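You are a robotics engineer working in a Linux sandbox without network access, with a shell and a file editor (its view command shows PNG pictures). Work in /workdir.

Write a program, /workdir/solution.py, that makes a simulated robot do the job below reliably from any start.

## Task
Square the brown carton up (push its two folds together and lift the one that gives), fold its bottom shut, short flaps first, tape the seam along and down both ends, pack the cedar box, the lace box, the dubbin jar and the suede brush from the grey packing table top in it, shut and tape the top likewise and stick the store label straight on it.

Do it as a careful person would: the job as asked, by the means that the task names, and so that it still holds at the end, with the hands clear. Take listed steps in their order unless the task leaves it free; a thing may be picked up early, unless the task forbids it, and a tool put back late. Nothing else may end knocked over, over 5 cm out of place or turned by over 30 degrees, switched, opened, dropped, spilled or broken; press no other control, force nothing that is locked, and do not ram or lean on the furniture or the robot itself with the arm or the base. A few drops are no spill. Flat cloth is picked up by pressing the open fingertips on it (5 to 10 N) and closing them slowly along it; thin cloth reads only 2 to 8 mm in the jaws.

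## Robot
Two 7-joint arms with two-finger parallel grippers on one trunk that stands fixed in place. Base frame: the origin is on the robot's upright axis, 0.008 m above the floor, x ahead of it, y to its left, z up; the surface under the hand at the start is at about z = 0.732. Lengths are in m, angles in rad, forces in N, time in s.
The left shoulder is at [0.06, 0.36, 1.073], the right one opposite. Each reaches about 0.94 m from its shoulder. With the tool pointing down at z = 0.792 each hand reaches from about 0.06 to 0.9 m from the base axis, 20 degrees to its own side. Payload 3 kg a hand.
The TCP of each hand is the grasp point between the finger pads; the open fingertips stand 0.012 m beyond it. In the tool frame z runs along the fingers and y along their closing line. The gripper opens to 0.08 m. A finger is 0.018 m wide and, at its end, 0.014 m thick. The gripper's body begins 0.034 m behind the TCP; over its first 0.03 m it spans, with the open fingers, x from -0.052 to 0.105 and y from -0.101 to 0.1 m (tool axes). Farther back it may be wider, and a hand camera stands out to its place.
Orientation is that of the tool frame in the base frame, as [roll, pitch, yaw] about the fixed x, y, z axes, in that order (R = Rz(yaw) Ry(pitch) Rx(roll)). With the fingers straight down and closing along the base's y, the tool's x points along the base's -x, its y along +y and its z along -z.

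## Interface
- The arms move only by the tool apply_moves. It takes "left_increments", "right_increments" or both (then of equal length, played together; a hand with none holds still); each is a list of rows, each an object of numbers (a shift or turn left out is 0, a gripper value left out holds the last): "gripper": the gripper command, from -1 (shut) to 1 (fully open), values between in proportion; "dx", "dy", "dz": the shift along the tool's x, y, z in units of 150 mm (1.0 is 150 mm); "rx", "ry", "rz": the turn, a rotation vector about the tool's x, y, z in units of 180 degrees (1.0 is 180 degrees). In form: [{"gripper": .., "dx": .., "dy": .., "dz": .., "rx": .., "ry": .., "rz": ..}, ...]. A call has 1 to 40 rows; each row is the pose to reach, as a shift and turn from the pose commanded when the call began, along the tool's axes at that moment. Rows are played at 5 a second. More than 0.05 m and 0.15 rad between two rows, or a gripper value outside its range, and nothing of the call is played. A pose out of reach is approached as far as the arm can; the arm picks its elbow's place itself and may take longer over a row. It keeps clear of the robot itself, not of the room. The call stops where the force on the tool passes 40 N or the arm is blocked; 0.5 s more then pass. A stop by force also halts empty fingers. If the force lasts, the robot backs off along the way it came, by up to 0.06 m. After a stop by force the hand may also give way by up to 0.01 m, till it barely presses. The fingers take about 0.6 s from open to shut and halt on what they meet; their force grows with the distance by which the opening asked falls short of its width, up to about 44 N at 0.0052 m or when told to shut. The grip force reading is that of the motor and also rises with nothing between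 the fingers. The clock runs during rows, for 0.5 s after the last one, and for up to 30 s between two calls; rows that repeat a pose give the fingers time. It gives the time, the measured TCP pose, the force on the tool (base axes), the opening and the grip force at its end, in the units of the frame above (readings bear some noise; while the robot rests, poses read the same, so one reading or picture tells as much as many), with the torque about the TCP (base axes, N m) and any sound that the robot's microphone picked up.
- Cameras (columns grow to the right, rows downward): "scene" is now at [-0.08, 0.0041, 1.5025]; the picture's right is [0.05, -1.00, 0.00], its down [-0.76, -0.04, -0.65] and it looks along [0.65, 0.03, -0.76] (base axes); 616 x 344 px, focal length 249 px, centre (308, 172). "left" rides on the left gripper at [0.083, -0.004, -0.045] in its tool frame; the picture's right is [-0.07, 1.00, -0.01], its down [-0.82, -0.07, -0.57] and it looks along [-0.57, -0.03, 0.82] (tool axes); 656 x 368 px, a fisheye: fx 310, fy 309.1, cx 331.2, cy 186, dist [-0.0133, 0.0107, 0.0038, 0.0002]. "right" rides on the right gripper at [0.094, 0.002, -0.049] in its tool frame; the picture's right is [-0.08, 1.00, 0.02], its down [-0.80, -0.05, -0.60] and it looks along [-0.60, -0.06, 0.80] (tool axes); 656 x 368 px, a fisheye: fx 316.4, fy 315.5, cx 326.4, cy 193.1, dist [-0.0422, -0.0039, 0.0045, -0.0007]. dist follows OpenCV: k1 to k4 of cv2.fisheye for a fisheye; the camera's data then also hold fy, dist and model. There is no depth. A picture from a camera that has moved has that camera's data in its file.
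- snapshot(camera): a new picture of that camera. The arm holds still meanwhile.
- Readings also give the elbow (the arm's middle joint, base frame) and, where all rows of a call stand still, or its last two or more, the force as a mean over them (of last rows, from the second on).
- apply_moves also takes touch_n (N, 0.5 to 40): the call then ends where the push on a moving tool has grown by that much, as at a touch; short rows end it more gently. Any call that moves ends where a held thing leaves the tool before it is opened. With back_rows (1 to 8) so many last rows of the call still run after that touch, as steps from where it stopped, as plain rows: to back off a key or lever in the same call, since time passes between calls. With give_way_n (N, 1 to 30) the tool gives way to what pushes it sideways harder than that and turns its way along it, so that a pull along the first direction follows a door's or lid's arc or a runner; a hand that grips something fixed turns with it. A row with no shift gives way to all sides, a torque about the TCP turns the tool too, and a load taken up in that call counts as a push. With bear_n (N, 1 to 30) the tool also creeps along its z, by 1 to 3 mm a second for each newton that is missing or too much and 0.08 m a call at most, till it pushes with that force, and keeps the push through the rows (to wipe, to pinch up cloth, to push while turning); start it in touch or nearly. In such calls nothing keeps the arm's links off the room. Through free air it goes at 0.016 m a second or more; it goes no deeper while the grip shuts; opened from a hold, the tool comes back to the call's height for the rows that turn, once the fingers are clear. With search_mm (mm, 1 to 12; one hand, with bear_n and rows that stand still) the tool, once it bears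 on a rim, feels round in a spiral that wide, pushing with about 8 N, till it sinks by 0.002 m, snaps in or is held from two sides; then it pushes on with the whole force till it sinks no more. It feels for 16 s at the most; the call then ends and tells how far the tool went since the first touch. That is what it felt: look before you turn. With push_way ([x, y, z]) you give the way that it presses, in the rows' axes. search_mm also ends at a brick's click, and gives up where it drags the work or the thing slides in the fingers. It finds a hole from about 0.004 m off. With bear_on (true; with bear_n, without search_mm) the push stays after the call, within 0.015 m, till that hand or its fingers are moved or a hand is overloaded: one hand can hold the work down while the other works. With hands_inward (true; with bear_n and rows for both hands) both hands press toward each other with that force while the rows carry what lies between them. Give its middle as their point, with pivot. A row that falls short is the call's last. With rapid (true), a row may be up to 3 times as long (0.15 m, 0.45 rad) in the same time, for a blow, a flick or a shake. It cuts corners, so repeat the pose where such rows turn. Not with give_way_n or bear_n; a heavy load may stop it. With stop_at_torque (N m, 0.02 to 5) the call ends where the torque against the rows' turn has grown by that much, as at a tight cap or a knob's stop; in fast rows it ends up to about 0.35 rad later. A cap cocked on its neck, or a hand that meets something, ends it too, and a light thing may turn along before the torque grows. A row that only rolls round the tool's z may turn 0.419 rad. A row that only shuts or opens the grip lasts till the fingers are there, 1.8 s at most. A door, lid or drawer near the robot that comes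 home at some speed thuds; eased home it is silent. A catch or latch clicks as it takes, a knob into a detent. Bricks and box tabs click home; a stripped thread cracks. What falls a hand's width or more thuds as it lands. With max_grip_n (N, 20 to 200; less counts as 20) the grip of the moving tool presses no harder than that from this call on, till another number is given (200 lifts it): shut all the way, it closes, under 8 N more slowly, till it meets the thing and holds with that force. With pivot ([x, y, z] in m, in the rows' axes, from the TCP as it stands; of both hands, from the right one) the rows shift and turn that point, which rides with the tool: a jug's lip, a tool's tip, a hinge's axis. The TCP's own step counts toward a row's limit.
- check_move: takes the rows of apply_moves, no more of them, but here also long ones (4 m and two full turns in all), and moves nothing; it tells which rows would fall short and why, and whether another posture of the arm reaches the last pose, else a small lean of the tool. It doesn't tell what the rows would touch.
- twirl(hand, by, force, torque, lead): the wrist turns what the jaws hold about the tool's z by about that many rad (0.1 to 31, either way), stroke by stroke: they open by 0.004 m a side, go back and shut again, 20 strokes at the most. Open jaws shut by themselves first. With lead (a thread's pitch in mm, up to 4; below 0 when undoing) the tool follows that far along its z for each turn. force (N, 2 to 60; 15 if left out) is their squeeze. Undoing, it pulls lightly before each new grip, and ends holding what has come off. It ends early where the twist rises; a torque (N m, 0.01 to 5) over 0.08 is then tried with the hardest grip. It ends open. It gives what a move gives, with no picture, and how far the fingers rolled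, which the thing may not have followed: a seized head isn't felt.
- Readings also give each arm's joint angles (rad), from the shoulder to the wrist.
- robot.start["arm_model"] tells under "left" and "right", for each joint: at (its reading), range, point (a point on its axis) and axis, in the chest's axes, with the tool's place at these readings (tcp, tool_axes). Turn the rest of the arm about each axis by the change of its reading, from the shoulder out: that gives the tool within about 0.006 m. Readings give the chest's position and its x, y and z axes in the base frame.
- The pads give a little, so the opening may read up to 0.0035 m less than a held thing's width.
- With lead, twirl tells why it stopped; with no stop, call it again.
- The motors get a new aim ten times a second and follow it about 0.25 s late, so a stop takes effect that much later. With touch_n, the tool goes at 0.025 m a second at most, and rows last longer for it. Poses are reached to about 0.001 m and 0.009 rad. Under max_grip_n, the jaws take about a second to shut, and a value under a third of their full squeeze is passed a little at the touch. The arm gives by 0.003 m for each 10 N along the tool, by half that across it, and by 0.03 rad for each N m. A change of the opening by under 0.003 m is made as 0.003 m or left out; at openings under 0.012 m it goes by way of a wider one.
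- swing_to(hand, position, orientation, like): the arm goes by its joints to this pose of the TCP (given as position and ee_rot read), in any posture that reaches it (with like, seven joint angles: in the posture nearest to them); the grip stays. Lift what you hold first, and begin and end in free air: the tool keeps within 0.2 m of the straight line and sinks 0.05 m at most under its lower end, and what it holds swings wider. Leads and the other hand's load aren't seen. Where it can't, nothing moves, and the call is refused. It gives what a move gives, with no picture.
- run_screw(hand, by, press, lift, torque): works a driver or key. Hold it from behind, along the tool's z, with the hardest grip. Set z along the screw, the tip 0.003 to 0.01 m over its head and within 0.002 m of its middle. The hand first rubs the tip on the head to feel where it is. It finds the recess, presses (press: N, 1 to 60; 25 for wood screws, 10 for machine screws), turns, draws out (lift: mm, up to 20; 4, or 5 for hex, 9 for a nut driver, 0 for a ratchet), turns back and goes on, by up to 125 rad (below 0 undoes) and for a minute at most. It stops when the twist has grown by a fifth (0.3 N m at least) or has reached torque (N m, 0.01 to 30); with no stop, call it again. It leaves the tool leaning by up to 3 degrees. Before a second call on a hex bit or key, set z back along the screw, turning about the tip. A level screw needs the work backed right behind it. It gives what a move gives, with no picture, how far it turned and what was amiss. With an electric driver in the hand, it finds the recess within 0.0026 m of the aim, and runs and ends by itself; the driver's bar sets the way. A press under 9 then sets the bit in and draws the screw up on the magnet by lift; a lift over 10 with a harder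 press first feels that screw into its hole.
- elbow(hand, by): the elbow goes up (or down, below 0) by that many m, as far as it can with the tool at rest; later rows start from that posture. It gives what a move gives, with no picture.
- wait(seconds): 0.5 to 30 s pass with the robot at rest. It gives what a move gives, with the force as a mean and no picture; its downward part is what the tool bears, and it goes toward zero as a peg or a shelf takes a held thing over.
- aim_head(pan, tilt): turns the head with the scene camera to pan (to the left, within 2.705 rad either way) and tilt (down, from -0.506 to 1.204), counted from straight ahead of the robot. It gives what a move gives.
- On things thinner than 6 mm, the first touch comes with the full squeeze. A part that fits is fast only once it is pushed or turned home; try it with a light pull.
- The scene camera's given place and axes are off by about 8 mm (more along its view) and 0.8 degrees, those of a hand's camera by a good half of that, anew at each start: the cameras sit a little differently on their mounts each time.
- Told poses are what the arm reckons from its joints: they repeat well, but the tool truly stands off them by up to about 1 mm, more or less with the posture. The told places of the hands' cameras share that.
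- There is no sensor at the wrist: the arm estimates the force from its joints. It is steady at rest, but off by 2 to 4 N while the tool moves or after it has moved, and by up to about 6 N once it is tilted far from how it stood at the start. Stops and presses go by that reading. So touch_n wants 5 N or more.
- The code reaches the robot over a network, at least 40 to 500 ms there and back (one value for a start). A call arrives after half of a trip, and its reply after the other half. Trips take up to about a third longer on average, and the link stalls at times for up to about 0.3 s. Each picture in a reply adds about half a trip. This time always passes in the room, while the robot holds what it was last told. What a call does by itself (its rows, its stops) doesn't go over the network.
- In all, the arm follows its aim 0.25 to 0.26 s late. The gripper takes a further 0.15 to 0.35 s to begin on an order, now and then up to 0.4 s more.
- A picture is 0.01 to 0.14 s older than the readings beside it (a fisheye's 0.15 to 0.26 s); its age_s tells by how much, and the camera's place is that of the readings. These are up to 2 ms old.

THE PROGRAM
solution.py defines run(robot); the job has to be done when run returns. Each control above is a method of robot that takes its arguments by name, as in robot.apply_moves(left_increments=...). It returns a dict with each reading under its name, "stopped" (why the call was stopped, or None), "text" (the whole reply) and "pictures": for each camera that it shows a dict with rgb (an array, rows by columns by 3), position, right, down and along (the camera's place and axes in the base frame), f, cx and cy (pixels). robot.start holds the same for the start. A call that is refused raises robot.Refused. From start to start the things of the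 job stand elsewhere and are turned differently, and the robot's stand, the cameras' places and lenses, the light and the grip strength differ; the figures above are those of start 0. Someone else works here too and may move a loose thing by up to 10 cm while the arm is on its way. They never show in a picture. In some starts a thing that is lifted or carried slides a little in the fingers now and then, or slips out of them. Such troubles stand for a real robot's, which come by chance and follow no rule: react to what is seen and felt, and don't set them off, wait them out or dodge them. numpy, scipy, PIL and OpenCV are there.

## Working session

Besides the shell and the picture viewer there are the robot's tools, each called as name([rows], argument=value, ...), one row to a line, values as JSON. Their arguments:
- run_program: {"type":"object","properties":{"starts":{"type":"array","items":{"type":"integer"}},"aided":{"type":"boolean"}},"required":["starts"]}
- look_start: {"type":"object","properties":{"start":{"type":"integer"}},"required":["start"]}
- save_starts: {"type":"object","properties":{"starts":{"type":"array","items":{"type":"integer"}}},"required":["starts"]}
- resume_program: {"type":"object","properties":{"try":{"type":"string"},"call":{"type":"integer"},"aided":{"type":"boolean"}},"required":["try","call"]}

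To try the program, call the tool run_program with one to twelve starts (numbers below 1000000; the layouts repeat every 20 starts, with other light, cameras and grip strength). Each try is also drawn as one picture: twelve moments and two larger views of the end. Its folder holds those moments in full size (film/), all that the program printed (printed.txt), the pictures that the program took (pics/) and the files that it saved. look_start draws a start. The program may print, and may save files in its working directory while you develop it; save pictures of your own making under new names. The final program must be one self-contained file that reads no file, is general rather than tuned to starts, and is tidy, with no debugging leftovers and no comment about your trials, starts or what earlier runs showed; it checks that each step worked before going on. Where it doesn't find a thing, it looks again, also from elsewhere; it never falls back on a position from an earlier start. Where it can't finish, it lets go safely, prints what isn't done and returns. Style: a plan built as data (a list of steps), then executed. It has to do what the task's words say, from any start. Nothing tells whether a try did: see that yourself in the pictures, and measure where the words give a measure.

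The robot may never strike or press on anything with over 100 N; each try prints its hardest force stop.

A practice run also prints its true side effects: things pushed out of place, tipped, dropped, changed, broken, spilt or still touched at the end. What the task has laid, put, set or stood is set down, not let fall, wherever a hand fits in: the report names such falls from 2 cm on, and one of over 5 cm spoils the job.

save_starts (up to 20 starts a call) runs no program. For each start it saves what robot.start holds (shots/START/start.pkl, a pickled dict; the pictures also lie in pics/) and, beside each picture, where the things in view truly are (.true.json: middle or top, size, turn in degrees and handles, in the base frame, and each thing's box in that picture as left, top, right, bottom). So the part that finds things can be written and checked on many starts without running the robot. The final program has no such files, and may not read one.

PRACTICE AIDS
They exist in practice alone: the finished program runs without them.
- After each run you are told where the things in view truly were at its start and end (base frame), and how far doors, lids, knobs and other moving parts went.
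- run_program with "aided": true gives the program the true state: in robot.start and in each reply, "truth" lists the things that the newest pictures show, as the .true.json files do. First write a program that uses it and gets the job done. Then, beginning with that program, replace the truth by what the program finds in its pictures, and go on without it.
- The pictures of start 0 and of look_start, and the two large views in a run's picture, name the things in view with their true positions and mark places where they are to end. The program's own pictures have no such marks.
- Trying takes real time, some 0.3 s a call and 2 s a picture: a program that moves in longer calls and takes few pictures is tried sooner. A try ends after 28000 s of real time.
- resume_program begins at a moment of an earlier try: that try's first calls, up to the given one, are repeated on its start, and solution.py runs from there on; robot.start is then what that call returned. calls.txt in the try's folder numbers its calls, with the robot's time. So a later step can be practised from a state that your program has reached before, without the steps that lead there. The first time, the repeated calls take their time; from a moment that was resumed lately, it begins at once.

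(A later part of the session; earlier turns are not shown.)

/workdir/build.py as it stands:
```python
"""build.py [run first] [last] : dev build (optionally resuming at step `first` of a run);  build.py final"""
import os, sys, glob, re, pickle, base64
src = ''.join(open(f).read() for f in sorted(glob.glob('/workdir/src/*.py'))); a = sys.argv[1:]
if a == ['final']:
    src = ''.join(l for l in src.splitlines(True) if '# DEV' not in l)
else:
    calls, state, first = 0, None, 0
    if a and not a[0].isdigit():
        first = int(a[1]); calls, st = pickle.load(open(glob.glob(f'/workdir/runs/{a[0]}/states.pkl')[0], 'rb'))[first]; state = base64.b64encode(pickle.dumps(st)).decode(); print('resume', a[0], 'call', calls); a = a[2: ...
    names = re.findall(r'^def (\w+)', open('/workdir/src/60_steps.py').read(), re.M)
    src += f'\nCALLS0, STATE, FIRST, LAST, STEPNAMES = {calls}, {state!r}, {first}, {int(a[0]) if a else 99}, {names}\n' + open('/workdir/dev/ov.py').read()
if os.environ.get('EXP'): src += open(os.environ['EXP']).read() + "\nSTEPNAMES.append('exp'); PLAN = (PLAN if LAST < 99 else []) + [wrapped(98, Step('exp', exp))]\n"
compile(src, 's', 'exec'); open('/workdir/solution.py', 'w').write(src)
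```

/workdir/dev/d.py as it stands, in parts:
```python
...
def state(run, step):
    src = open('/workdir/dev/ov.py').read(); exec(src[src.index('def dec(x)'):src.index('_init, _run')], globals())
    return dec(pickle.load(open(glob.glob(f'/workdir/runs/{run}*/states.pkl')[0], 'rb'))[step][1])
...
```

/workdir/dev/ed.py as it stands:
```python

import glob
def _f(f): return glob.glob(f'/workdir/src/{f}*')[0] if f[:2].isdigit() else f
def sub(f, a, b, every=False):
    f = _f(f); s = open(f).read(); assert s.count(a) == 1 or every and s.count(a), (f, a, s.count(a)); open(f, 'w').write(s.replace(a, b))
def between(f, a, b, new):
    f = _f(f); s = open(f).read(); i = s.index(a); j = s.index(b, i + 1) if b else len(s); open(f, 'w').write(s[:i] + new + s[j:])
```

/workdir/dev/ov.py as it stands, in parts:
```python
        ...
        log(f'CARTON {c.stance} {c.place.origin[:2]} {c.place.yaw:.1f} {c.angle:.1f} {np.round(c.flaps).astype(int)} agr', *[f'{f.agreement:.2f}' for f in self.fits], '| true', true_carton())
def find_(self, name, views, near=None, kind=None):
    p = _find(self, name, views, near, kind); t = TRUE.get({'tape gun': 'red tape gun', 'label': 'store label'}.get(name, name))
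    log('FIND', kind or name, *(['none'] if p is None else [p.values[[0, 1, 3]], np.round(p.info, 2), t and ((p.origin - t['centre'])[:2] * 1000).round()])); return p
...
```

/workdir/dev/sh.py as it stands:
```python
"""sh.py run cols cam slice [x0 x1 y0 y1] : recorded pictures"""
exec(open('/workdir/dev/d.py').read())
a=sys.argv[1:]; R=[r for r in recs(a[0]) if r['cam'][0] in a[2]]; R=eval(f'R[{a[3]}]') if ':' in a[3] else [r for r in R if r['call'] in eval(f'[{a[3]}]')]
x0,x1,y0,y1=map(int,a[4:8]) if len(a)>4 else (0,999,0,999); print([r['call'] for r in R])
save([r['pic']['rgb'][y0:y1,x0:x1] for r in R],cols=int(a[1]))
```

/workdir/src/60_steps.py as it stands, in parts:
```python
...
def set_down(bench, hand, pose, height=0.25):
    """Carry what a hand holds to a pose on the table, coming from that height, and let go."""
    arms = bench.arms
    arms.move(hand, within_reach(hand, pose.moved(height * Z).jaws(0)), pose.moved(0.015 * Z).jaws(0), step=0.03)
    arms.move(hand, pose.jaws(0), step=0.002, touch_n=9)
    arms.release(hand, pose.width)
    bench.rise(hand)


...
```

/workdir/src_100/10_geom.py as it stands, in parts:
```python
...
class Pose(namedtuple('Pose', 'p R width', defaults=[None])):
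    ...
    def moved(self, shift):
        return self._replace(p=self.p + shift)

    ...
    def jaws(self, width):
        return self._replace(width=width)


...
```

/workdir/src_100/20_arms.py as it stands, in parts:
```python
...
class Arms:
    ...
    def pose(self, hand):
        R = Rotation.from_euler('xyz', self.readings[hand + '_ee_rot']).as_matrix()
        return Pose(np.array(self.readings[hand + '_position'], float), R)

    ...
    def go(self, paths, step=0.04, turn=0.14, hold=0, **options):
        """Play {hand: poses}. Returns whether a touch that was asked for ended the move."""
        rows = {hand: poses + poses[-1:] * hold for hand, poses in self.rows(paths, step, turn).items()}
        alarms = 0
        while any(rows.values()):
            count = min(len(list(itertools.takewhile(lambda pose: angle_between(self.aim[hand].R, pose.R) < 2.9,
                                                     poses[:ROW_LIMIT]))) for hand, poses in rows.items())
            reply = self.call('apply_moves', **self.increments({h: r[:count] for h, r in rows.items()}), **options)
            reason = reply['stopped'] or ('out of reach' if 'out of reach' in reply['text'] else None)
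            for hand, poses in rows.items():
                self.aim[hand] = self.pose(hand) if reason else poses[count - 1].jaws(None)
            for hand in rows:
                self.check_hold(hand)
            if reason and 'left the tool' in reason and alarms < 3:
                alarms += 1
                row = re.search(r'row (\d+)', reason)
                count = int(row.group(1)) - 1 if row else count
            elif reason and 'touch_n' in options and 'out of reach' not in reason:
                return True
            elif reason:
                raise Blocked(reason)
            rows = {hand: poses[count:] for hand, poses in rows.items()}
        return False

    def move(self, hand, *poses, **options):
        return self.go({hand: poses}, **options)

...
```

```bash
cd /workdir && sed -i 's/def find_(self, name, views, near=None, kind=None):/def find_(self, name, views, near=None, kind=None, **o):/; s/_find(self, name, views, near, kind)/_find(self, name, views, near, kind, **o)/' dev/ov.py; sed -n '/^def peel_label/,$p' src/60_steps.py; sed -n '/^def lying_place/,/^def choose_squaring/p' src/50_layout.py; sed -n 1,95p src/20_arms.py
```

```text
def peel_label(bench):
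    """Pinch the label by a corner of its free end and peel it off the feeder."""
    arms = bench.arms
    label = bench.hover('right', 'label', lambda place: Pose(place(0.02), pointing(-Z, place.e)), [0.2])
    solids = solids_of(bench.things, [name for name in FIXTURES if name != 'label']) + bench.carton.solids
    pinch = max(((1, 0), (1, 20), (1, 40), (-1, 0), (-1, 20)),
                key=lambda pinch: min(0.008, *(ease('right', peeling(label, *pinch, out, 0, 0.02), solids) for out in (0, 0.034))))

    def corner(*stages, **options):
        arms.move('right', *[peeling(label, *pinch, *stage) for stage in stages], **options)

    corner((0.034, 0.1, 0.02), (0.034, 0.02, 0.02))
    corner((0.034, 0.003, 0.02), (0.019, -0.003, 0.02), (0.004, -0.003, 0.02), (0, -0.003, 0.02), (0, 0, 0.014), step=0.004, hold=2)
    corner((0.002, 0.008, 0), step=0.003, hold=4)
    corner((-0.006, 0.033, 0), (-0.006, 0.07, 0), step=0.005)
    bench.label_pinch, arms.holds['right'] = pinch, Hold(0, lambda: None)      # a peeled label cannot be put back
    corner((-0.006, 0.14, 0), step=0.015)


def see_label(bench, spot):
    """The place of the label near a spot, as seen from straight above; None if it is not there."""
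    bench.arms.move('left', Pose(spot(-0.04, 0, 0.14), pointing(-Z, -spot.e), JAW_LIMIT), hold=1)
    views = bench.look('left')
    marks = [('paper', 1, border(LABEL_LENGTH - 0.006, LABEL_WIDTH - 0.005, 0)),
             ('paper', -1, border(LABEL_LENGTH + 0.012, LABEL_WIDTH + 0.012, 0))]
    place, score = search(views, marks, spot, (0.03, 0.03), range(-30, 31, 3), 0.002)
    fit = fit_outline(views, lambda v: Place(v[:3], v[3]).put([block(LABEL_LENGTH, LABEL_WIDTH, 0.0005)]), place.values,
                      [0.01, 0.01, 0.005, 5], 'paper', spans=(0.004, 0.003, 0.002))
    log('LABEL', score, fit.agreement, spot.local(fit.values[:3]), fit.values[3] - spot.yaw, 'true', spot.local(TL()['centre']), wrap(TL()['yaw'] - 90 - spot.yaw, 180), TL()['foot_top_z'])  # DEV
    return Place(fit.values[:3], fit.values[3]) if score > 0.3 and fit.agreement > 0.6 else None


def lay_label(bench):
    """Hold the label over the carton, square it with the seam by sight, and tack its free end down."""
    arms, face = bench.arms, bench.see_carton().face
    if not arms.holds['right']:
        arms.move('right', lookout('right', 0.12, 0.1))
        if bench.label_spot and see_label(bench, bench.label_spot):
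            return
        arms.move('left', watching('left', bench.carton.place))
        peel_label(bench)
    (side, slant), fixtures = bench.label_pinch, solids_of(bench.things, FIXTURES)

    def margin(spot):
        return min(0.015, *(ease('right', laying_label(spot, side, slant, 0.021, 0, 0.01, dip), fixtures) for dip in (3, -8)))

    def lay(*stage, dip=3, **options):
        arms.move('right', laying_label(aim, side, slant, *stage, dip=dip), **options)

    bench.label_spot = spot = aim = max((face.shifted(e, LABEL_OFF_SEAM) for e in (0, -0.025, 0.025, -0.05, 0.05)), key=margin)
    lay(0.11, 0, 0.1, step=0.03, turn=0.12)
    for _ in range(2):
        lay(0.03, 0, dip=-8, step=0.015, hold=2)
        label = see_label(bench, spot.shifted(z=0.03))
        if not label and arms.width('right') < 0.0001:
            arms.release('right', 0.014)
        expect(label, 'the label is not seen in the fingers')
        aim = Place(spot(*label.local(aim.origin)[:2]), aim.yaw + spot.yaw - label.yaw)
    lay(0.021, 0, step=0.004)
    arms.shift('left', 0.14 * spot.s)
    arms.move('left', pressing(spot, 0.032 * side, 0.116, 0.1), pressing(spot, 0.032 * side, 0.007, 0.028))
    arms.move('left', pressing(spot, 0.032 * side, 0.007, -0.004), step=0.004, hold=2)
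    arms.holds['right'] = None
    lay(0.021, 0.014, hold=3)
    lay(0.021, 0.014, 0.02, step=0.004)
    lay(0.05, 0.014, 0.03, step=0.008)
    lay(0.1, 0.014, 0.1)
    arms.move('left', pressing(spot, 0.032 * side, 0.007, 0.03), step=0.005)


def press_label(bench):
    """Press the label on from the end that is tacked down."""
    arms, spot, side = bench.arms, bench.label_spot, bench.label_pinch[0]
    arms.move('left', pressing(spot, 0.032 * side, 0, 0.04))
    arms.move('left', *[pressing(spot, e * side, 0, up) for e in (0.01, -0.012, -0.034) for up in (0.023, -0.004, -0.004, -0.004, 0.023)],
              step=0.005)
    bench.rise(*HANDS)
    arms.move('right', lookout('right'))
    label = see_label(bench, spot)
    expect(label and abs(label.yaw - spot.yaw) < 4, 'the label does not lie straight on the carton')


def withdraw(bench):
    bench.rise(*HANDS)
    bench.arms.both([lookout(hand) for hand in HANDS])


def lying_place(work):
    """Where the squared carton is laid down, far enough out for the right hand to get in front of it."""
    return work.shifted(0.02, turn=CROSSWISE)


def squaring_needs():
    """The poses that squaring up takes, and the room, about the flat carton."""
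    pairs = [prising(ORIGIN, 2, -0.02), prising(ORIGIN, 2, 0.012), prising(ORIGIN, 45, 0),
             *(overbending(ORIGIN, *stage) for stage in OVERBENDING[::2])]
    poses = dict(zip(HANDS, zip(*pairs)))
    return poses, underside(patch(FLAT_LENGTH, TUBE_LENGTH, 0, count=(13, 9)), *swept(poses))


@functools.lru_cache(None)
def working_needs():
    """The poses that all later steps take, and the room, about the work place."""
    rim, tube = ORIGIN.shifted(z=RIM_UPRIGHT), lying_place(ORIGIN)
    pairs = [clamping(ORIGIN, angle, below, squeeze, 0) for below, angles in ((0.025, range(0, 91, 15)), (0.088, range(90, 181, 15)))
             for angle in angles for squeeze in (0, -0.015)]
    pairs += [overbending(tube.shifted(0.035), *EASING[-1]), overbending(tube.shifted(0.015), *EASING[-1]), spreading(rim, 105)]
    pairs += [tuple(on_long_flap(rim, hand, -80) for hand in HANDS)]
    pairs += [on_top_short_flaps(rim, angle, 0.02) for angle in (0, 119)]
    guns = [taping(ORIGIN.shifted(z=height + BOARD), *stage) for height in (RIM_ON_FLAPS, RIM_UPRIGHT)
            for stage in ((0.14, -0.055, 88), (0.14, 0.03, 88), (0.1, 0.155, 88), (-0.135, 0.012, 40), (-0.138, -0.05, 18))]
    left, right = zip(*pairs)
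    poses = {'left': left, 'right': [*right, *guns, upending(tube, 0.14, 0, 0), upending(tube, 0.14, 90, 0.02)]}
    gun = wireframe(KINDS['tape gun'].solids)
    cartons = [wireframe(Carton(tube, 'lying', 66).solids), wireframe(Carton(ORIGIN, 'upright', 90, (-105, 0, -105, 0)).solids),
               *(ring(radius, 0, count=32) for radius in np.arange(0.01, 0.17, 0.03))]
    return poses, underside(*swept(poses), *(gun_in_hand(pose, GUN_SEAT, gun) for pose in guns), *cartons)


def sliding_path(start, goal, count=7):
    """The flat carton on its way; it gets clear of its neighbours before most of the turn."""
    return [start.toward(goal, min(1.5 * share, 1), share ** 1.5) for share in np.linspace(0, 1, count)]


def sliding_hold(path):
    """Where on the flat carton (e, s, turn) the fingertips can best follow it along that path."""
    middle = path[0].toward(path[-1], 0.5)
    turn = heading(middle.origin) / 2 - middle.yaw

    def merit(hold):
        tips = np.abs([pose.p[:2] for pose in sliding(ORIGIN, hold, 0)])
        on_sheet = np.min([FLAT_LENGTH / 2 - 0.022, TUBE_LENGTH / 2 - 0.022] - tips)
        reach = min(slack(hand, pose.p, -Z) for place in path for hand, pose in zip(HANDS, sliding(place, hold, 0.05)))
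        return 10 * min(on_sheet, 0) + min(reach, 0.03) - 0.05 * np.hypot(*hold[:2])

    return max(itertools.product(np.arange(-0.1, 0.11, 0.02), np.arange(-0.1, 0.11, 0.02), [turn]), key=merit)


def solids_of(things, names):
    return [solid for name in names for solid in things[name].put(KINDS[name].solids)]


def in_the_way(things, name, room):
    return clearance(room, solids_of(things, [name])) < 0.015


def cheapest(places, first_costs, further_cost):
    """The place of the least whole cost; the further cost is worked out only where it can matter."""
    best, least = None, np.inf
    for k in np.argsort(first_costs)[:600]:
        if first_costs[k] >= least:
            break
        cost = first_costs[k] + further_cost(places[k])
        if cost < least:
            best, least = places[k], cost
    return best


def choose_work_place(things):
    table, (poses, room) = things['table'], working_needs()
    fixtures = solids_of(things, FIXTURES)
    places = [Place((x, y, table.origin[2]), yaw)
              for x in np.arange(0.49, 0.63, 0.01) for y in np.arange(0.02, 0.3, 0.01) for yaw in np.arange(0, max(7, 80 * y - 3), 3)]
    wrists = np.array([pose.p - 0.207 * pose.R[:, 2] for pose in poses['right']])
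    costs = [lack(slack_at(place, poses), 0.025) + lack(on_table(table, place.world(patch(LONG, SHORT, 0))).min(), 0.02)
             + lack(np.linalg.norm((place.world(wrists) - SHOULDER['left'])[:, :2], axis=1).min(), 0.25)
             + 8 * np.linalg.norm(place.origin[:2] - (0.55, 0.08)) + 0.05 * abs(place.yaw - 4) for place in places]
    at_gun = np.vstack([rearing_gun(things['tape gun'].shifted(e), share).world(hand_points(0.05))
                        for e, share in ((-0.017, 0), (0, 0), (0, 0.25), (0, 0.5), (0, 1))])
    held_shut = [block(LONG + 0.01, SHORT + 0.01, 0.4), block(0.15, 0.21, 0.4, -0.11)]
    return cheapest(places, costs, lambda place: lack(clearance(place.world(room), fixtures), 0.03)
                    + lack(clearance(at_gun, place.put(held_shut)), 0.025)
                    + 0.3 * sum(in_the_way(things, name, place.world(room)) for name in GOODS))


def choose_squaring_place(things, flat, work):
# ---------------------------------------------------------------- the arms

ROW_LIMIT, JAW_LIMIT = 40, 0.08
Hold = namedtuple('Hold', 'least_width put_back')
WRIST_STOP = {'left': -40, 'right': 55}     # camera heading that a wrist cannot turn through


def tip_and_twist(hand, R):
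    """An orientation as the tipping of the fingers and the twist about them (rad)."""
    z = R[:, 2]
    tipping = unit(np.cross(-Z, z)) * np.arccos(np.clip(-z[2], -1, 1))
    twist = heading(Rotation.from_rotvec(-tipping).apply(R[:, 0]))
    twist = (twist - WRIST_STOP[hand]) % 360 + WRIST_STOP[hand]
    return np.array([tipping[0], tipping[1], np.radians(twist)])


def orientation(angles):
    return Rotation.from_rotvec([angles[0], angles[1], 0]).as_matrix() @ upright(np.degrees(angles[2]))


def angle_between(A, B):
    return Rotation.from_matrix(A.T @ B).magnitude()


class Arms:
    """Moves the hands along poses given in the base frame."""

    def __init__(self, robot):
        self.robot = robot
        self.readings = dict(robot.start)
        self.aim = {hand: self.pose(hand) for hand in HANDS}      # what each hand was last told
        self.holds = dict.fromkeys(HANDS)                         # what each hand holds; only release() opens it

    def pose(self, hand):
        R = Rotation.from_euler('xyz', self.readings[hand + '_ee_rot']).as_matrix()
        return Pose(np.array(self.readings[hand + '_position'], float), R)

    def width(self, hand):
        return float(self.readings[hand + '_gripper_width'])

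    def force(self, hand):
        return np.array(self.readings[hand + '_ft_force'], float)

    def call(self, control, **arguments):
        try:
            reply = getattr(self.robot, control)(**arguments)
        except self.robot.Refused as refusal:
            raise Blocked(refusal) from None
        self.readings.update(reply)
        return reply

    def rows(self, paths, step, turn):
        """Paths cut into rows of at most that step (m) and turn (rad), in time with each other."""
        rows = {hand: [] for hand in paths}
        last = {hand: np.r_[self.aim[hand].p, tip_and_twist(hand, self.aim[hand].R)] for hand in paths}
        for poses in zip(*paths.values()):
            goal = {hand: np.r_[pose.p, tip_and_twist(hand, pose.R)] for hand, pose in zip(paths, poses)}
            gaps = [goal[hand] - last[hand] for hand in paths]
            count = max(max(np.linalg.norm(d[:3]) / step, (np.hypot(*d[3:5]) + abs(d[5])) / turn) for d in gaps)
            count = max(1, int(np.ceil(count - 1e-6)))
            for hand, pose in zip(paths, poses):
                for v in np.linspace(last[hand], goal[hand], count + 1)[1:]:
                    rows[hand].append(Pose(v[:3], orientation(v[3:]), pose.width))
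            last = goal
        return rows

    def increments(self, rows):
        arguments = {}
        for hand, poses in rows.items():
            start, coded = self.aim[hand], []
            for pose in poses:
                shift = start.R.T @ (pose.p - start.p) / 0.15
                turn = Rotation.from_matrix(start.R.T @ pose.R).as_rotvec() / np.pi
                row = dict(zip(('dx', 'dy', 'dz', 'rx', 'ry', 'rz'), map(float, [*shift, *turn])))
                if pose.width is not None:
                    row['gripper'] = -1.0 if self.holds[hand] else float(np.clip(2 * pose.width / JAW_LIMIT - 1, -1, 1))
                coded.append(row)
            arguments[hand + '_increments'] = coded
        return arguments

    def go(self, paths, step=0.04, turn=0.14, hold=0, **options):
        """Play {hand: poses}. Returns whether a touch that was asked for ended the move."""
        rows = {hand: poses + poses[-1:] * hold for hand, poses in self.rows(paths, step, turn).items()}
        alarms = 0
        while any(rows.values()):
            count = min(len(list(itertools.takewhile(lambda pose: angle_between(self.aim[hand].R, pose.R) < 2.9,
                                                     poses[:ROW_LIMIT]))) for hand, poses in rows.items())
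            reply = self.call('apply_moves', **self.increments({h: r[:count] for h, r in rows.items()}), **options)
            reason = reply['stopped'] or ('out of reach' if 'out of reach' in reply['text'] else None)
            for hand, poses in rows.items():
                self.aim[hand] = self.pose(hand) if reason else poses[count - 1].jaws(None)
            for hand in rows:
                self.check_hold(hand)
            if reason and 'left the tool' in reason and alarms < 3:
                alarms += 1
```

```bash
cd /workdir && sed -n 1,60p runs/111_start1038/log.txt | grep -v '^  #\([0-9]\|1[0-6]\) ' | head -34 | cut -c1-130; python3 dev/sh.py 111_start1038 2 lrs 7:11; ls -d runs/*start{18,118,138} 2>/dev/null
```

```text
STEP 0 find the things @0
FIND tape gun [ 0.624  0.026 -7.483] [2.87 0.92] [-1.  3.]
FIND label [   0.725   -0.199 -133.372] [3.24 0.95] [0. 3.]
FIND suede brush [  0.36    0.638 -32.867] [0.82 0.73] [ 0. -1.]
FIND cedar box [ 0.501  0.753 26.406] [0.74 0.74] [ 0. -0.]
FIND lace box [ 0.61   0.561 78.726] [0.71 0.71] [-0.  0.]
FIND dubbin jar [ 0.422  0.525 19.578] [0.88 0.74] [-0. -0.]
STEP 1 make room on the table @15
  #17 t36 L1410 l* [0.611 0.569 0.874] F[0 0 0] w80.1 r [ 0.379 -0.47   1.15 ] F[ 0  0 -1] w80.1 
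FIND lace box [ 0.611  0.559 77.943] [0.81 0.87] [ 1. -2.]
  #19 t37 L1410 l* [0.613 0.567 0.804] F[-2 -1  1] w80.1 r [ 0.379 -0.47   1.15 ] F[0 0 0] w80.1 
FIND lace box [ 0.612  0.559 78.38 ] [0.79 0.72] [ 2. -2.]
  #21 t39 L1411 l* [0.614 0.567 0.789] F[-1 -2  0] w64.0 r [ 0.379 -0.47   1.15 ] F[ 0  0 -1] w80.1 
  #22 t41 L1412 l* [0.614 0.567 0.753] F[ 0 -2  1] w64.0 r [ 0.379 -0.47   1.15 ] F[ 0  0 -1] w80.1 
  #23 t44 L1413 l* [0.614 0.567 0.754] F[ 0 -2  1] w38.9 r [ 0.379 -0.47   1.15 ] F[ 0  0 -1] w80.1 
  #24 t45 L1447 l* [0.613 0.566 0.819] F[-1 -2  0] w38.9 r [ 0.379 -0.47   1.15 ] F[-1  0  0] w80.1 
  #25 t46 L1438 l* [0.612 0.589 0.771] F[ 0 -2  2] w39.2 r [ 0.379 -0.47   1.15 ] F[ 0  0 -1] w80.1 stopped in row 3 (left hand): 
FAIL Blocked('stopped in row 3 (left hand): the force on the tool passed its limit at 40 N (the readings are from after the stop);
  #29 t48 L0 l [0.612 0.589 0.771] F[-1 -1 -1] w39.2 r* [ 0.38 -0.47  1.19] F[ 0 -1 -1] w80.1 
  #30 t49 L0 l [0.612 0.589 0.771] F[-1 -1 -1] w39.2 r* [ 0.379 -0.47   1.15 ] F[ 0 -1  1] w80.1 
  #31 t51 L0 l [0.612 0.589 0.771] F[-1  0  0] w39.2 r [ 0.38  -0.469  1.15 ] F[1 0 1] w80.1 
  #32 t53 L0 l* [0.613 0.589 1.021] F[-1 -1  0] w39.2 r [ 0.38  -0.469  1.15 ] F[ 1 -1  1] w80.1 
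  #33 t56 L1438 l* [0.613 0.567 0.771] F[-1 -3  5] w0.0 r [ 0.38 -0.47  1.15] F[1 0 0] w80.1 stopped in row 9 (left hand): the for
  #34 t57 L0 l* [0.611 0.562 0.811] F[-1 -1  0] w0.0 r [ 0.38 -0.47  1.15] F[1 0 1] w80.1 
  #35 t60 L0 l* [0.61  0.562 1.083] F[-1 -1  0] w0.0 r [ 0.38 -0.47  1.15] F[ 1 -1  0] w80.1 
  #36 t63 L0 l* [0.38  0.469 1.148] F[-1 -1  0] w79.6 r [ 0.38 -0.47  1.15] F[0 0 0] w80.1 
  #37 t64 L0 l [0.38  0.471 1.15 ] F[-1  0  1] w79.6 r [ 0.38  -0.469  1.15 ] F[1 0 0] w80.1 
  #38 t66 L0 l* [0.38 0.47 1.19] F[ 0  0 -1] w79.6 r [ 0.38 -0.47  1.15] F[ 1  0 -1] w80.1 
  #39 t67 L0 l [0.38 0.47 1.19] F[ 0 -1 -1] w79.6 r* [ 0.38 -0.47  1.19] F[ 1 -1 -1] w80.1 
  #40 t68 L0 l* [0.38 0.47 1.15] F[-1  0  1] w79.6 r [ 0.38 -0.47  1.19] F[ 1 -1 -1] w80.1 
  #41 t69 L0 l [0.38 0.47 1.15] F[-1  0  1] w79.6 r [ 0.38 -0.47  1.19] F[ 1 -1 -1] w80.1 
  #42 t70 L0 l [0.38 0.47 1.15] F[-1  0  1] w79.6 r* [ 0.38  -0.47   1.151] F[0 0 2] w80.1 
  #43 t70 L0 l [0.38 0.47 1.15] F[-1  0  1] w79.6 r [ 0.38  -0.47   1.151] F[0 0 2] w80.1 
STEP 1 make room on the table @43
[18, 20, 26, 27]
runs/075_start118
runs/079_start118
runs/083_start118
runs/084_start118
runs/087_start118
runs/088_start118
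runs/096_start138
runs/097_start138
runs/098_start138
```

View /tmp/a.png

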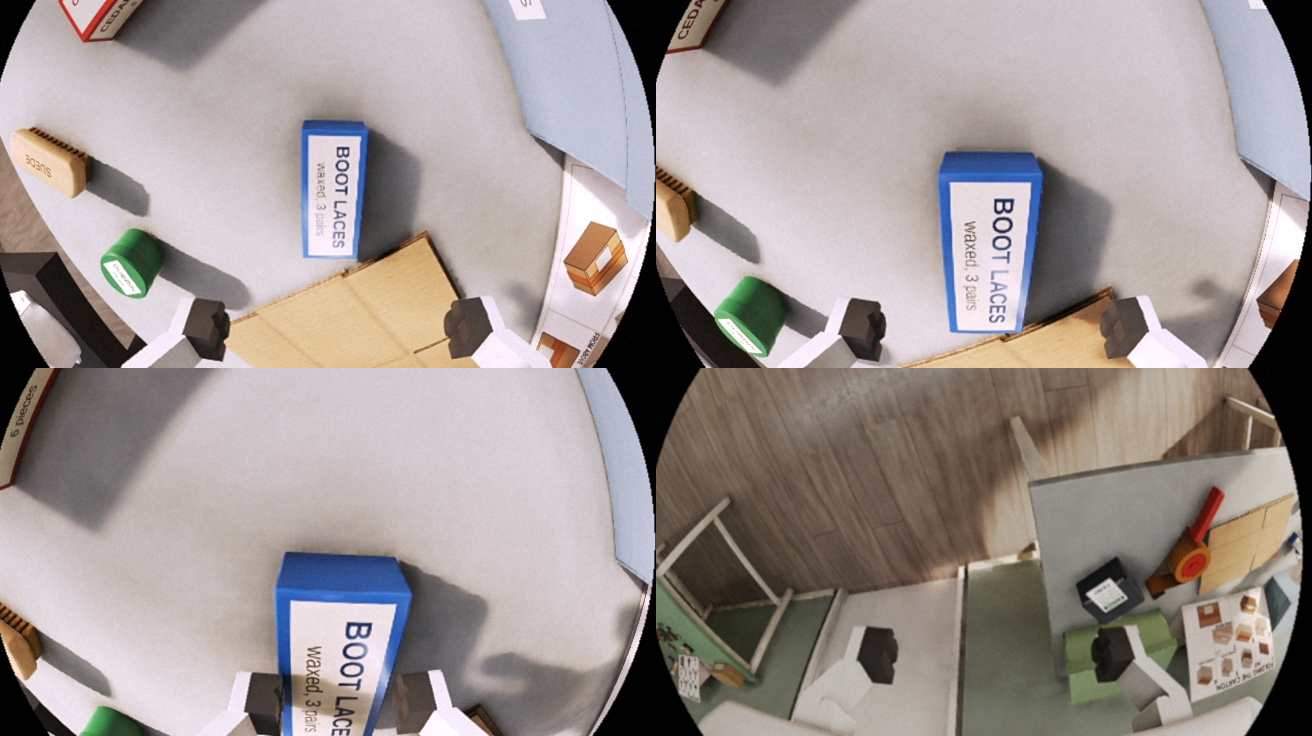

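```bash
cd /workdir && python3 - <<'E'
exec(open('dev/ed.py').read())
sub('60',"pose.moved(0.015 * Z).jaws(0), step=0.03)\n    arms.move(hand, pose.jaws(0), step=0.002, touch_n=9)","pose.moved(0.035 * Z).jaws(0), step=0.03)\n    arms.move(hand, pose.jaws(0), step=0.003, touch_n=9)")
E
cat dev/q1.py; python3 dev/q1.py 111_start1038 676 690; python3 dev/q1.py 111_start1038 430 460; grep -l "lay the label on: stopped" runs/*/printed.txt; grep -l "out of reach" runs/{08[4-9],09,10,11}*/printed.txt; for r in 087_start118 088_start118 096_start138 111_start1038; do grep -A3 'STEP 17' runs/$r/log.txt | grep CARTON | cut -c1-70; grep 'J2' runs/$r/log.txt | grep -o 'r\* \[0.2[^]]*\].*J2:[-0-9.]*' | sed -n '4,6p'; python3 -c "
exec(open('dev/d.py').read()); print(state('$r',3)['work'].values)"; done; sed -n '/^def taping/,/^$/p;/^def holding_gun/,/^$/p;/^def gun_in_hand/,/^$/p;/^def pressing/,/^$/p' src/30_poses.py
```

```text
import pickle, sys, numpy as np
np.set_printoptions(precision=2, suppress=True, linewidth=220)
Q=pickle.load(open(f'/workdir/runs/{sys.argv[1]}/states.pkl','rb'))['q']
a,b=int(sys.argv[2]),int(sys.argv[3])
for c,(l,r) in Q:
    if a<=c<=b: print(c, np.array(l[1]), np.degrees(l[0]).round().astype(int), '|', np.array(r[1]), np.degrees(r[0]).round().astype(int))
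676 [0.52 0.44 1.06] [ -19  -12    5  133   12   62 -110] | [ 0.71 -0.24  0.95] [-10  47  10  74  41  92 -39]
677 [0.52 0.44 1.06] [ -19  -12    5  133   12   62 -110] | [0.42 0.03 0.95] [ -3  15  35 146 129  69 -76]
678 [0.52 0.44 1.06] [ -19  -12    5  133   12   62 -110] | [0.44 0.13 0.87] [  9  40  31 127 132  67 -98]
679 [0.44 0.16 1.01] [-21 -24  48 145  22  53  21] | [0.44 0.13 0.87] [  9  40  31 127 132  67 -98]
681 [0.44 0.16 1.01] [-21 -24  48 145  22  53  20] | [0.44 0.14 0.87] [  10   41   31  127  134   67 -100]
682 [0.44 0.16 1.01] [-21 -24  48 145  22  53  20] | [0.44 0.14 0.87] [  10   41   31  127  134   67 -100]
684 [0.44 0.16 1.01] [-21 -24  48 145  22  53  20] | [0.44 0.14 0.86] [  9  40  33 126 136  62 -90]
685 [0.41 0.3  1.01] [-22 -34  32 157  22  55   2] | [0.44 0.14 0.86] [  9  40  33 126 136  62 -90]
686 [0.51 0.17 0.88] [  0   8  22 144  13  24 -71] | [0.44 0.14 0.86] [  9  40  33 126 136  62 -90]
687 [0.51 0.17 0.85] [  0  13  21 144  12  20 -70] | [0.44 0.14 0.86] [  9  40  33 126 136  61 -89]
688 [0.51 0.17 0.85] [  0  13  21 144  12  20 -70] | [0.44 0.14 0.87] [  9  39  33 126 136  61 -89]
430 [0.44 0.2  0.85] [-92  -8 119 159   8  10  30] | [0.52 0.02 0.92] [-49  91  78 131  39  12  28]
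431 [0.44 0.2  0.85] [-92  -8 119 159   8  10  30] | [0.52 0.03 1.02] [-51  81  88 133  48  11  32]
432 [0.44 0.2  0.85] [-92  -8 119 159   8  10  30] | [0.66 0.06 1.16] [-32  60  80  95  41  43  72]
433 [0.44 0.2  0.85] [-92  -8 119 159   8  10  30] | [0.63 0.23 1.16] [-6 64 76 78 39 34 75]
434 [0.44 0.2  0.85] [-91  -8 119 159   8  10  30] | [0.63 0.23 1.03] [-6 76 74 79 38 33 63]
435 [0.44 0.2  0.85] [-91  -8 119 159   8  10  29] | [0.67 0.24 0.95] [ 2 84 68 63 36 41 63]
438 [0.44 0.2  0.85] [-91  -8 119 159   8  10  29] | [0.66 0.23 0.95] [ 1 84 69 65 36 40 62]
439 [0.44 0.2  0.85] [-91  -8 118 159   8  10  29] | [0.65 0.23 0.95] [-1 83 69 69 37 38 60]
440 [0.44 0.2  0.85] [-91  -8 118 159   8  10  29] | [0.65 0.23 0.95] [-2 83 70 72 37 37 58]
441 [0.44 0.2  0.85] [-91  -8 118 159   9  10  29] | [0.65 0.23 1.03] [-4 76 72 75 37 35 66]
442 [0.44 0.2  0.85] [-91  -8 118 159   9  10  29] | [0.63 0.23 1.03] [-6 76 74 79 39 33 64]
443 [0.44 0.2  0.85] [-91  -8 118 159   9  10  29] | [0.63 0.23 1.02] [-6 76 73 79 39 33 63]
444 [0.44 0.2  0.85] [-91  -8 119 159   9  10  29] | [0.63 0.23 1.02] [-6 77 73 79 39 33 63]
445 [0.44 0.2  0.85] [-91  -8 119 159   9  10  29] | [0.63 0.23 1.02] [-6 77 73 79 39 33 63]
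446 [0.44 0.2  0.85] [-91  -8 118 159   9  10  29] | [0.55 0.22 1.02] [-16  76  80 100  45  21  53]
447 [0.44 0.2  0.88] [-45  -6  70 160  -1  14  36] | [0.55 0.22 1.02] [-16  76  80 100  45  21  53]
448 [0.41 0.4  0.93] [-26 -25  26 170  23  24 -13] | [0.55 0.22 1.02] [-16  76  80 100  45  21  53]
449 [0.41 0.4  0.93] [-27 -24  26 170  23  24 -12] | [0.36 0.18 1.02] [-25 100  93 136  34 -14  30]
450 [0.41 0.4  0.93] [-27 -24  26 170  23  24 -12] | [0.22 0.16 0.93] [-19 100  65 148 -34 -32  27]
451 [0.55 0.21 0.87] [ -4  13  19 137  10  27 -75] | [0.22 0.16 0.93] [-19  99  65 148 -34 -33  27]
452 [0.55 0.21 0.85] [ -4  17  19 137   9  23 -75] | [0.22 0.16 0.93] [-19  99  65 148 -34 -33  27]
453 [0.55 0.21 0.85] [ -4  17  18 137   9  23 -74] | [0.22 0.16 0.93] [-19  99  65 148 -34 -33  27]
454 [0.55 0.21 0.85] [ -4  17  18 137   9  23 -74] | [0.22 0.16 0.92] [-18  99  62 146 -41 -33  32]
455 [0.55 0.21 0.85] [ -4  17  18 137   9  23 -74] | [0.22 0.16 0.92] [-18  99  62 146 -41 -32  32]
456 [0.55 0.21 0.85] [ -4  17  18 137   9  23 -74] | [0.23 0.16 0.91] [-18 100  62 145 -40 -32  33]
457 [0.55 0.21 0.85] [ -4  17  19 137   9  23 -75] | [0.23 0.16 0.92] [-18  99  62 145 -41 -33  34]
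458 [0.56 0.21 0.85] [ -4  17  18 137   9  23 -75] | [0.23 0.16 0.88] [-16  99  56 139 -55 -32  46]
runs/096_start138/printed.txt
runs/111_start1038/printed.txt
runs/084_start111/printed.txt
runs/084_start118/printed.txt
runs/087_start118/printed.txt
runs/088_start114/printed.txt
runs/090_start119/printed.txt
runs/096_start138/printed.txt
runs/111_start1038/printed.txt
[0.51   0.21   0.7319 3.    ]
CARTON upright [0.492 0.217] 12.3 92.7 [50 90 41 90] agr 0.79 0.64 | t
r* [0.221 0.153 0.916] F[-7  0 -3] w22.0 J2:-0.01
r* [0.223 0.154 0.916] F[-8  1 -1] w22.0 J2:-0.01
r* [0.223 0.154 0.916] F[-10   0  -2] w22.0 J2:-0.01
[ 0.49    0.21    0.7318 12.    ]
CARTON upright [0.49  0.209] 9.9 93.1 [51 90 41 90] agr 0.82 0.66 | tr
[ 0.49    0.21    0.7323 12.    ]
CARTON upright [0.503 0.212] 9.3 92.3 [49 90 43 90] agr 0.82 0.67 | tr
r* [0.224 0.161 0.933] F[-1  0 -4] w22.0 J2:-0.01
r* [0.221 0.161 0.915] F[-3  0 -3] w22.0 J2:-0.00
r* [0.222 0.161 0.915] F[-4 -1 -3] w22.0 J2:-0.00
[0.5    0.21   0.7317 9.    ]
def pressing(face, e, s, up, width=0, tilt=10):
    """The left fingertips on the carton's upper face."""
    return fingertip(face(e, s, up), leaning(-face.s, tilt, face.s), width, edge=1)

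def holding_gun(origin, axes, seat=GUN_SEAT):
    return Pose(origin + axes @ [seat[0], GUN_HANDLE_Y, seat[1]], axes @ pointing(-Z, -X))

def gun_in_hand(hand, seat, points):
    """Where points of the gun are, with the hand at that pose."""
    grip = holding_gun(0, np.eye(3), seat)
    return hand.world((points - grip.p) @ grip.R)

def taping(face, e, up, pitch, seat=GUN_SEAT):
    """The gun over the seam, nose down by that pitch, with the roller's axle at (e, up)."""
    axes = rot(face.s, pitch) @ np.column_stack([face.e, Z, -face.s])
    return holding_gun(face(e, 0, up) - axes @ GUN_ROLLER, axes, seat)
```

```bash
cd /workdir && grep -H "out of reach, app" runs/{08[4-9],09,10,11}*/log.txt | sed 's/runs.//; s/.log.txt: */ /; s/ l\*\? \[.*\(left\|right\) hand out of reach, approached as far as the arm can/ \1/' | cut -c1-220; grep -h "out of reach" runs/111_start1038/calls.txt | cut -c1-600 | head -3; sed -n 15,30p dev/ov.py | cut -c1-400; grep 'TAPE' runs/111_start1038/log.txt
```

```text
084_start111 #192 t325 L1335 right: row 21 (row 21: the arm would meet the other arm; short by 0.013 m and 0.105 rad)
084_start111 #200 t346 L1554 right: row 2 (row 2: the arm would meet the other arm; short by 0.003 m and 0.087 rad)
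084_start111 #201 t347 L0 left: row 2 (row 2: the arm would meet the other arm; short by 0.011 m and 0.0 rad)
084_start111 #202 t348 L0 left: row 1 (row 1: the arm would meet the other arm; short by 0.03 m and 0.0 rad)
084_start111 #203 t350 L0 right: row 2 (row 2: the arm would meet the other arm; short by 0.022 m and 0.0 rad)
084_start111 #214 t372 L1335 right: row 21 (row 21: the arm would meet the other arm; short by 0.012 m and 0.105 rad)
084_start111 #222 t393 L1554 right: row 2 (row 2: the arm would meet the other arm; short by 0.003 m and 0.087 rad)
084_start111 #223 t394 L0 left: row 3 (row 3: the arm would meet the other arm; short by 0.012 m and 0.0 rad)
084_start111 #224 t396 L0 left: row 2 (row 2: the arm would meet the other arm; short by 0.028 m and 0.0 rad)
084_start111 #225 t397 L0 right: row 2 (row 2: the arm would meet the other arm; short by 0.033 m and 0.0 rad)
084_start111 #237 t419 L1335 right: row 21 (row 21: the arm would meet the other arm; short by 0.01 m and 0.087 rad)
084_start111 #245 t440 L1554 right: row 2 (row 2: the arm would meet the other arm; short by 0.003 m and 0.087 rad)
084_start111 #247 t443 L0 left: row 1 (row 1: the arm would meet the other arm; short by 0.014 m and 0.0 rad)
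084_start111 #248 t444 L0 right: row 3 (row 3: the arm would meet the other arm; short by 0.023 m and 0.0 rad)
084_start111 #259 t466 L1335 right: row 20 (row 20: the arm would meet the other arm; short by 0.006 m and 0.052 rad)
084_start111 #267 t488 L1554 right: row 2 (row 2: the arm would meet the other arm; short by 0.003 m and 0.087 rad)
084_start111 #268 t488 L0 left: row 1 (row 1: the arm would meet the other arm; short by 0.01 m and 0.0 rad)
084_start111 #269 t489 L0 left: row 1 (row 1: the arm would meet the other arm; short by 0.039 m and 0.0 rad)
084_start111 #270 t490 L0 right: row 2 (row 2: the arm would meet the other arm; short by 0.003 m and 0.0 rad)
084_start111 #281 t512 L1335 right: row 21 (row 21: the arm would meet the other arm; short by 0.013 m and 0.105 rad)
084_start111 #289 t534 L1554 right: row 2 (row 2: the arm would meet the other arm; short by 0.003 m and 0.087 rad)
084_start111 #290 t535 L0 left: row 2 (row 2: the arm would meet the other arm; short by 0.01 m and 0.0 rad)
084_start111 #292 t537 L0 right: row 2 (row 2: the arm would meet the other arm; short by 0.026 m and 0.0 rad)
084_start118 #160 t272 L0 left: row 3 (row 3: the arm would meet the other arm; short by 0.01 m and 0.0 rad)
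084_start118 #221 t358 L0 left: row 3 (row 3: the arm would meet the other arm; short by 0.005 m and 0.0 rad)
084_start118 #241 t386 L0 left: row 4 (row 4: the arm would meet the other arm; short by 0.017 m and 0.0 rad)
084_start118 #261 t413 L0 left: row 4 (row 4: the arm would meet the other arm; short by 0.015 m and 0.0 rad)
087_start118 #80 t144 L1464 right: row 9 (row 9: the arm would meet the other arm; short by 0.017 m and 0.122 rad)
087_start118 #85 t146 L0 right: row 1 (row 1: the arm would meet the other arm; short by 0.01 m and 0.0 rad)
087_start118 #92 t158 L1464 right: row 9 (row 9: the arm would meet the other arm; short by 0.018 m and 0.122 rad)
087_start118 #97 t161 L0 right: row 1 (row 1: the arm would meet the other arm; short by 0.01 m and 0.0 rad)
087_start118 #105 t173 L1464 right: row 9 (row 9: the arm would meet the other arm; short by 0.017 m and 0.122 rad)
087_start118 #110 t176 L0 right: row 1 (row 1: the arm would meet the other arm; short by 0.007 m and 0.0 rad)
087_start118 #117 t188 L1464 right: row 9 (row 9: the arm would meet the other arm; short by 0.018 m and 0.122 rad)
087_start118 #122 t190 L0 right: row 1 (row 1: the arm would meet the other arm; short by 0.007 m and 0.0 rad)
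087_start118 #129 t202 L1464 right: row 9 (row 9: the arm would meet the other arm; short by 0.017 m and 0.122 rad)
087_start118 #134 t205 L0 right: row 1 (row 1: the arm would meet the other arm; short by 0.008 m and 0.0 rad)
087_start118 #142 t217 L1464 right: row 9 (row 9: the arm would meet the other arm; short by 0.016 m and 0.105 rad)
087_start118 #147 t220 L0 right: row 1 (row 1: the arm would meet the other arm; short by 0.008 m and 0.0 rad)
088_start114 #225 t426 L1561 right: row 30 (row 30: the arm is stretched; short by 0.006 m and 0.035 rad)
088_start114 #422 t826 L1706 right: row 7 (row 7: the arm would meet the other arm; short by 0.017 m and 0.07 rad)
088_start114 #427 t830 L1369 left: row 2 (row 2: the arm would meet the other arm; short by 0.024 m and 0.0 rad)
088_start114 #428 t830 L0 right: row 1 (row 1: the arm would meet the other arm; short by 0.009 m and 0.0 rad)
088_start114 #429 t831 L0 left: row 1 (row 1: the arm would meet the other arm; short by 0.025 m and 0.0 rad)
088_start114 #439 t853 L1706 right: row 9 (row 9: the arm would meet the other arm; short by 0.005 m and 0.017 rad)
088_start114 #444 t856 L1369 left: row 1 (row 1: the arm would meet the other arm; short by 0.005 m and 0.017 rad)
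088_start114 #446 t858 L0 left: row 2 (row 2: the arm would meet the other arm; short by 0.009 m and 0.0 rad)
088_start114 #456 t879 L1706 right: row 7 (row 7: the arm would meet the other arm; short by 0.018 m and 0.07 rad)
088_start114 #476 t912 L1706 right: row 7 (row 7: the arm would meet the other arm; short by 0.015 m and 0.07 rad)
088_start114 #480 t914 L1369 left: row 2 (row 2: the arm would meet the other arm; short by 0.031 m and 0.0 rad)
088_start114 #481 t915 L0 right: row 1 (row 1: the arm would meet the other arm; short by 0.009 m and 0.0 rad)
088_start114 #482 t916 L0 left: row 1 (row 1: the arm would meet the other arm; short by 0.026 m and 0.0 rad)
088_start114 #492 t933 L1706 right: row 7 (row 7: the arm would meet the other arm; short by 0.005 m and 0.017 rad)
088_start114 #496 t935 L1369 left: row 2 (row 2: the arm would meet the other arm; short by 0.01 m and 0.0 rad)
088_start114 #498 t938 L0 left: row 4 (row 4: the arm would meet the other arm; short by 0.011 m and 0.0 rad)
088_start114 #508 t958 L1706 right: row 7 (row 7: the arm would meet the other arm; short by 0.009 m and 0.035 rad)
088_start114 #512 t960 L1369 left: row 2 (row 2: the arm would meet the other arm; short by 0.012 m and 0.0 rad)
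090_start119 #227 t388 L1616 right: row 23 (row 23: the arm is stretched; short by 0.004 m and 0.052 rad)
096_start138 #184 t374 L1759 right: row 3 (row 3: the arm is stretched; short by 0.005 m and 0.0 rad)
096_start138 #231 t483 L1759 right: row 3 (row 3: the arm is stretched; short by 0.004 m and 0.0 rad)
111_start1038 #458 t822 L1792 right: row 7 (row 7: joint 2, 6 at its end (1 is at the shoulder); short by 0.007 m and 0.017 rad) heard: rip
111_start1038 #571 t1020 L1793 right: row 1 (row 1: joint 2, 6 at its end (1 is at the shoulder); short by 0.007 m and 0.017 rad)
_call, _look, _fit, _find = Arms.call, Bench.look, Bench.see_carton, Bench.find
def jm(arms, h):
    q = np.array(arms.readings[h + '_joint angles']); lim = np.array(LIM[h]); m = np.minimum(q - lim[:, 0], lim[:, 1] - q)
    return f' J{m.argmin() + 1}:{m.min():.2f}' if m.min() < 0.15 else ''
def call(self, control, **kw):
    o = _call(self, control, **kw); Dev.calls += 1
    if control not in ('snapshot', 'check_move'):
        QS.append((Dev.calls, [(o[h + '_joint angles'], o[h + '_position'], o[h + '_ee_rot']) for h in HANDS]))
        fr = [f for f in traceback.extract_stack() if f.name in STEPNAMES]
        log(f"  #{Dev.calls} t{o['time_s']:.0f} L{fr[-1].lineno if fr else 0}", *[f"{h[0]}{'*' if h + '_increments' in kw else ''} {self.pose(h).p} F{self.force(h).round().astype(int)} w{self.width(h) * 1000:.1f}{jm(self, h)}" for h in HANDS], (o['stopped'] or '')[:150], *[l[:160] for l in o['text'].split('\n') if 'heard' in l or 'out of reach' in l])
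    return o
def look(self, *names):
    V = []
    for c in names or self.cameras:
        V += _look(self, c); o = self.arms.readings; p = dict(o['pictures'][c]); p['rgb'] = cv2.imencode('.png', np.ascontiguousarray(p['rgb']))[1]; t = truth(o)
        REC.append(dict(tag=Dev.step, call=Dev.calls, cam=c, pic=p, tool=V[-1].tool and tuple(V[-1].tool), truth=t)); TRUE.update({k: {**v, 'call': Dev.calls} for k, v in t.items()})
TAPE [0.48 0.48 0.49 0.55 0.58 0.62 0.62 0.6  0.56 0.53 0.6  0.63 0.59 0.62 0.72 0.6  0.57]
TAPE [0.49 0.49 0.46 0.43]
TAPE [0.56 0.64 0.63 0.55]
TAPE [0.39 0.43 0.4  0.48 0.53 0.55 0.6  0.62 0.62 0.62 0.67 0.74 0.68 0.63 0.58 0.44 0.76]
TAPE [0.45 0.57 0.59 0.59]
TAPE [0.45 0.48 0.47 0.53]
```

```bash
cd /workdir && python3 - <<'E'
exec(open('dev/ed.py').read())
sub('20',"class Arms:",'''def near_miss(report):
    """The number of the row that only just fell short, at the end of the arm's range, if the report tells of one."""
    misses = re.findall(r'row (\\d+): .*?short by ([\\d.]+) m and ([\\d.]+) rad', report)
    if misses and 'meet' not in report and all(float(far) < 0.012 and float(turn) < 0.06 for _, far, turn in misses):
        return int(misses[0][0])
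    return None


class Arms:''')
sub('20',"""            elif reason and 'touch_n' in options and 'out of reach' not in reason:""","""            elif reason == 'out of reach' and near_miss(reply['text']):
                count = near_miss(reply['text'])
            elif reason and 'touch_n' in options and 'out of reach' not in reason:""")
E
grep -n 'STEP 17' runs/111_start1038/log.txt; sed -n '/^def wrapped/,/^$/p' dev/ov.py | cut -c1-250; python3 build.py 111_start1176 8 10
```

```text
395:STEP 17 tape the top @409
477:STEP 17 tape the top @478
507:STEP 17 tape the top @511
599:STEP 17 tape the top @591
def wrapped(i, step):
    def do(bench, *a):
        Dev.step = i; STATES.setdefault(i, snapshot_state(bench)); log(f'STEP {i} {step.what} @{Dev.calls}')
        try: r = step.do(bench, *a)
        except Exception as x: log('FAIL', repr(x)[:200], [f.lineno for f in traceback.extract_tb(x.__traceback__)]); bench.look(); raise
        STATES[i + 1] = snapshot_state(bench); return r
    return step._replace(do=do)
PLAN = [wrapped(i, s) for i, s in enumerate(PLAN)][FIRST:LAST]
def run(robot):
    try: _run(robot)
    except Exception as x:
        if not isinstance(x, Trouble): print(traceback.format_exc()[-700:])
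        Dev.bench.look()
    finally:
        STATES['end'] = snapshot_state(Dev.bench); STATES['q'] = QS
        pickle.dump(REC, open('rec.pkl', 'wb')); pickle.dump(STATES, open('states.pkl', 'wb')); open('log.txt', 'w').write('\n'.join(LOG) + '\n')
resume 111_start1176 call 123
```

```bash
cd /workdir && python3 - <<'E'
exec(open('dev/ed.py').read())
sub('build.py',"'rb'))[first]; state","'rb'))['end' if os.environ.get('CALL') else first]; calls = int(os.environ.get('CALL', calls)); state")
E
CALL=155 python3 build.py 111_start1176 8 10
```

```text
resume 111_start1176 call 155
```

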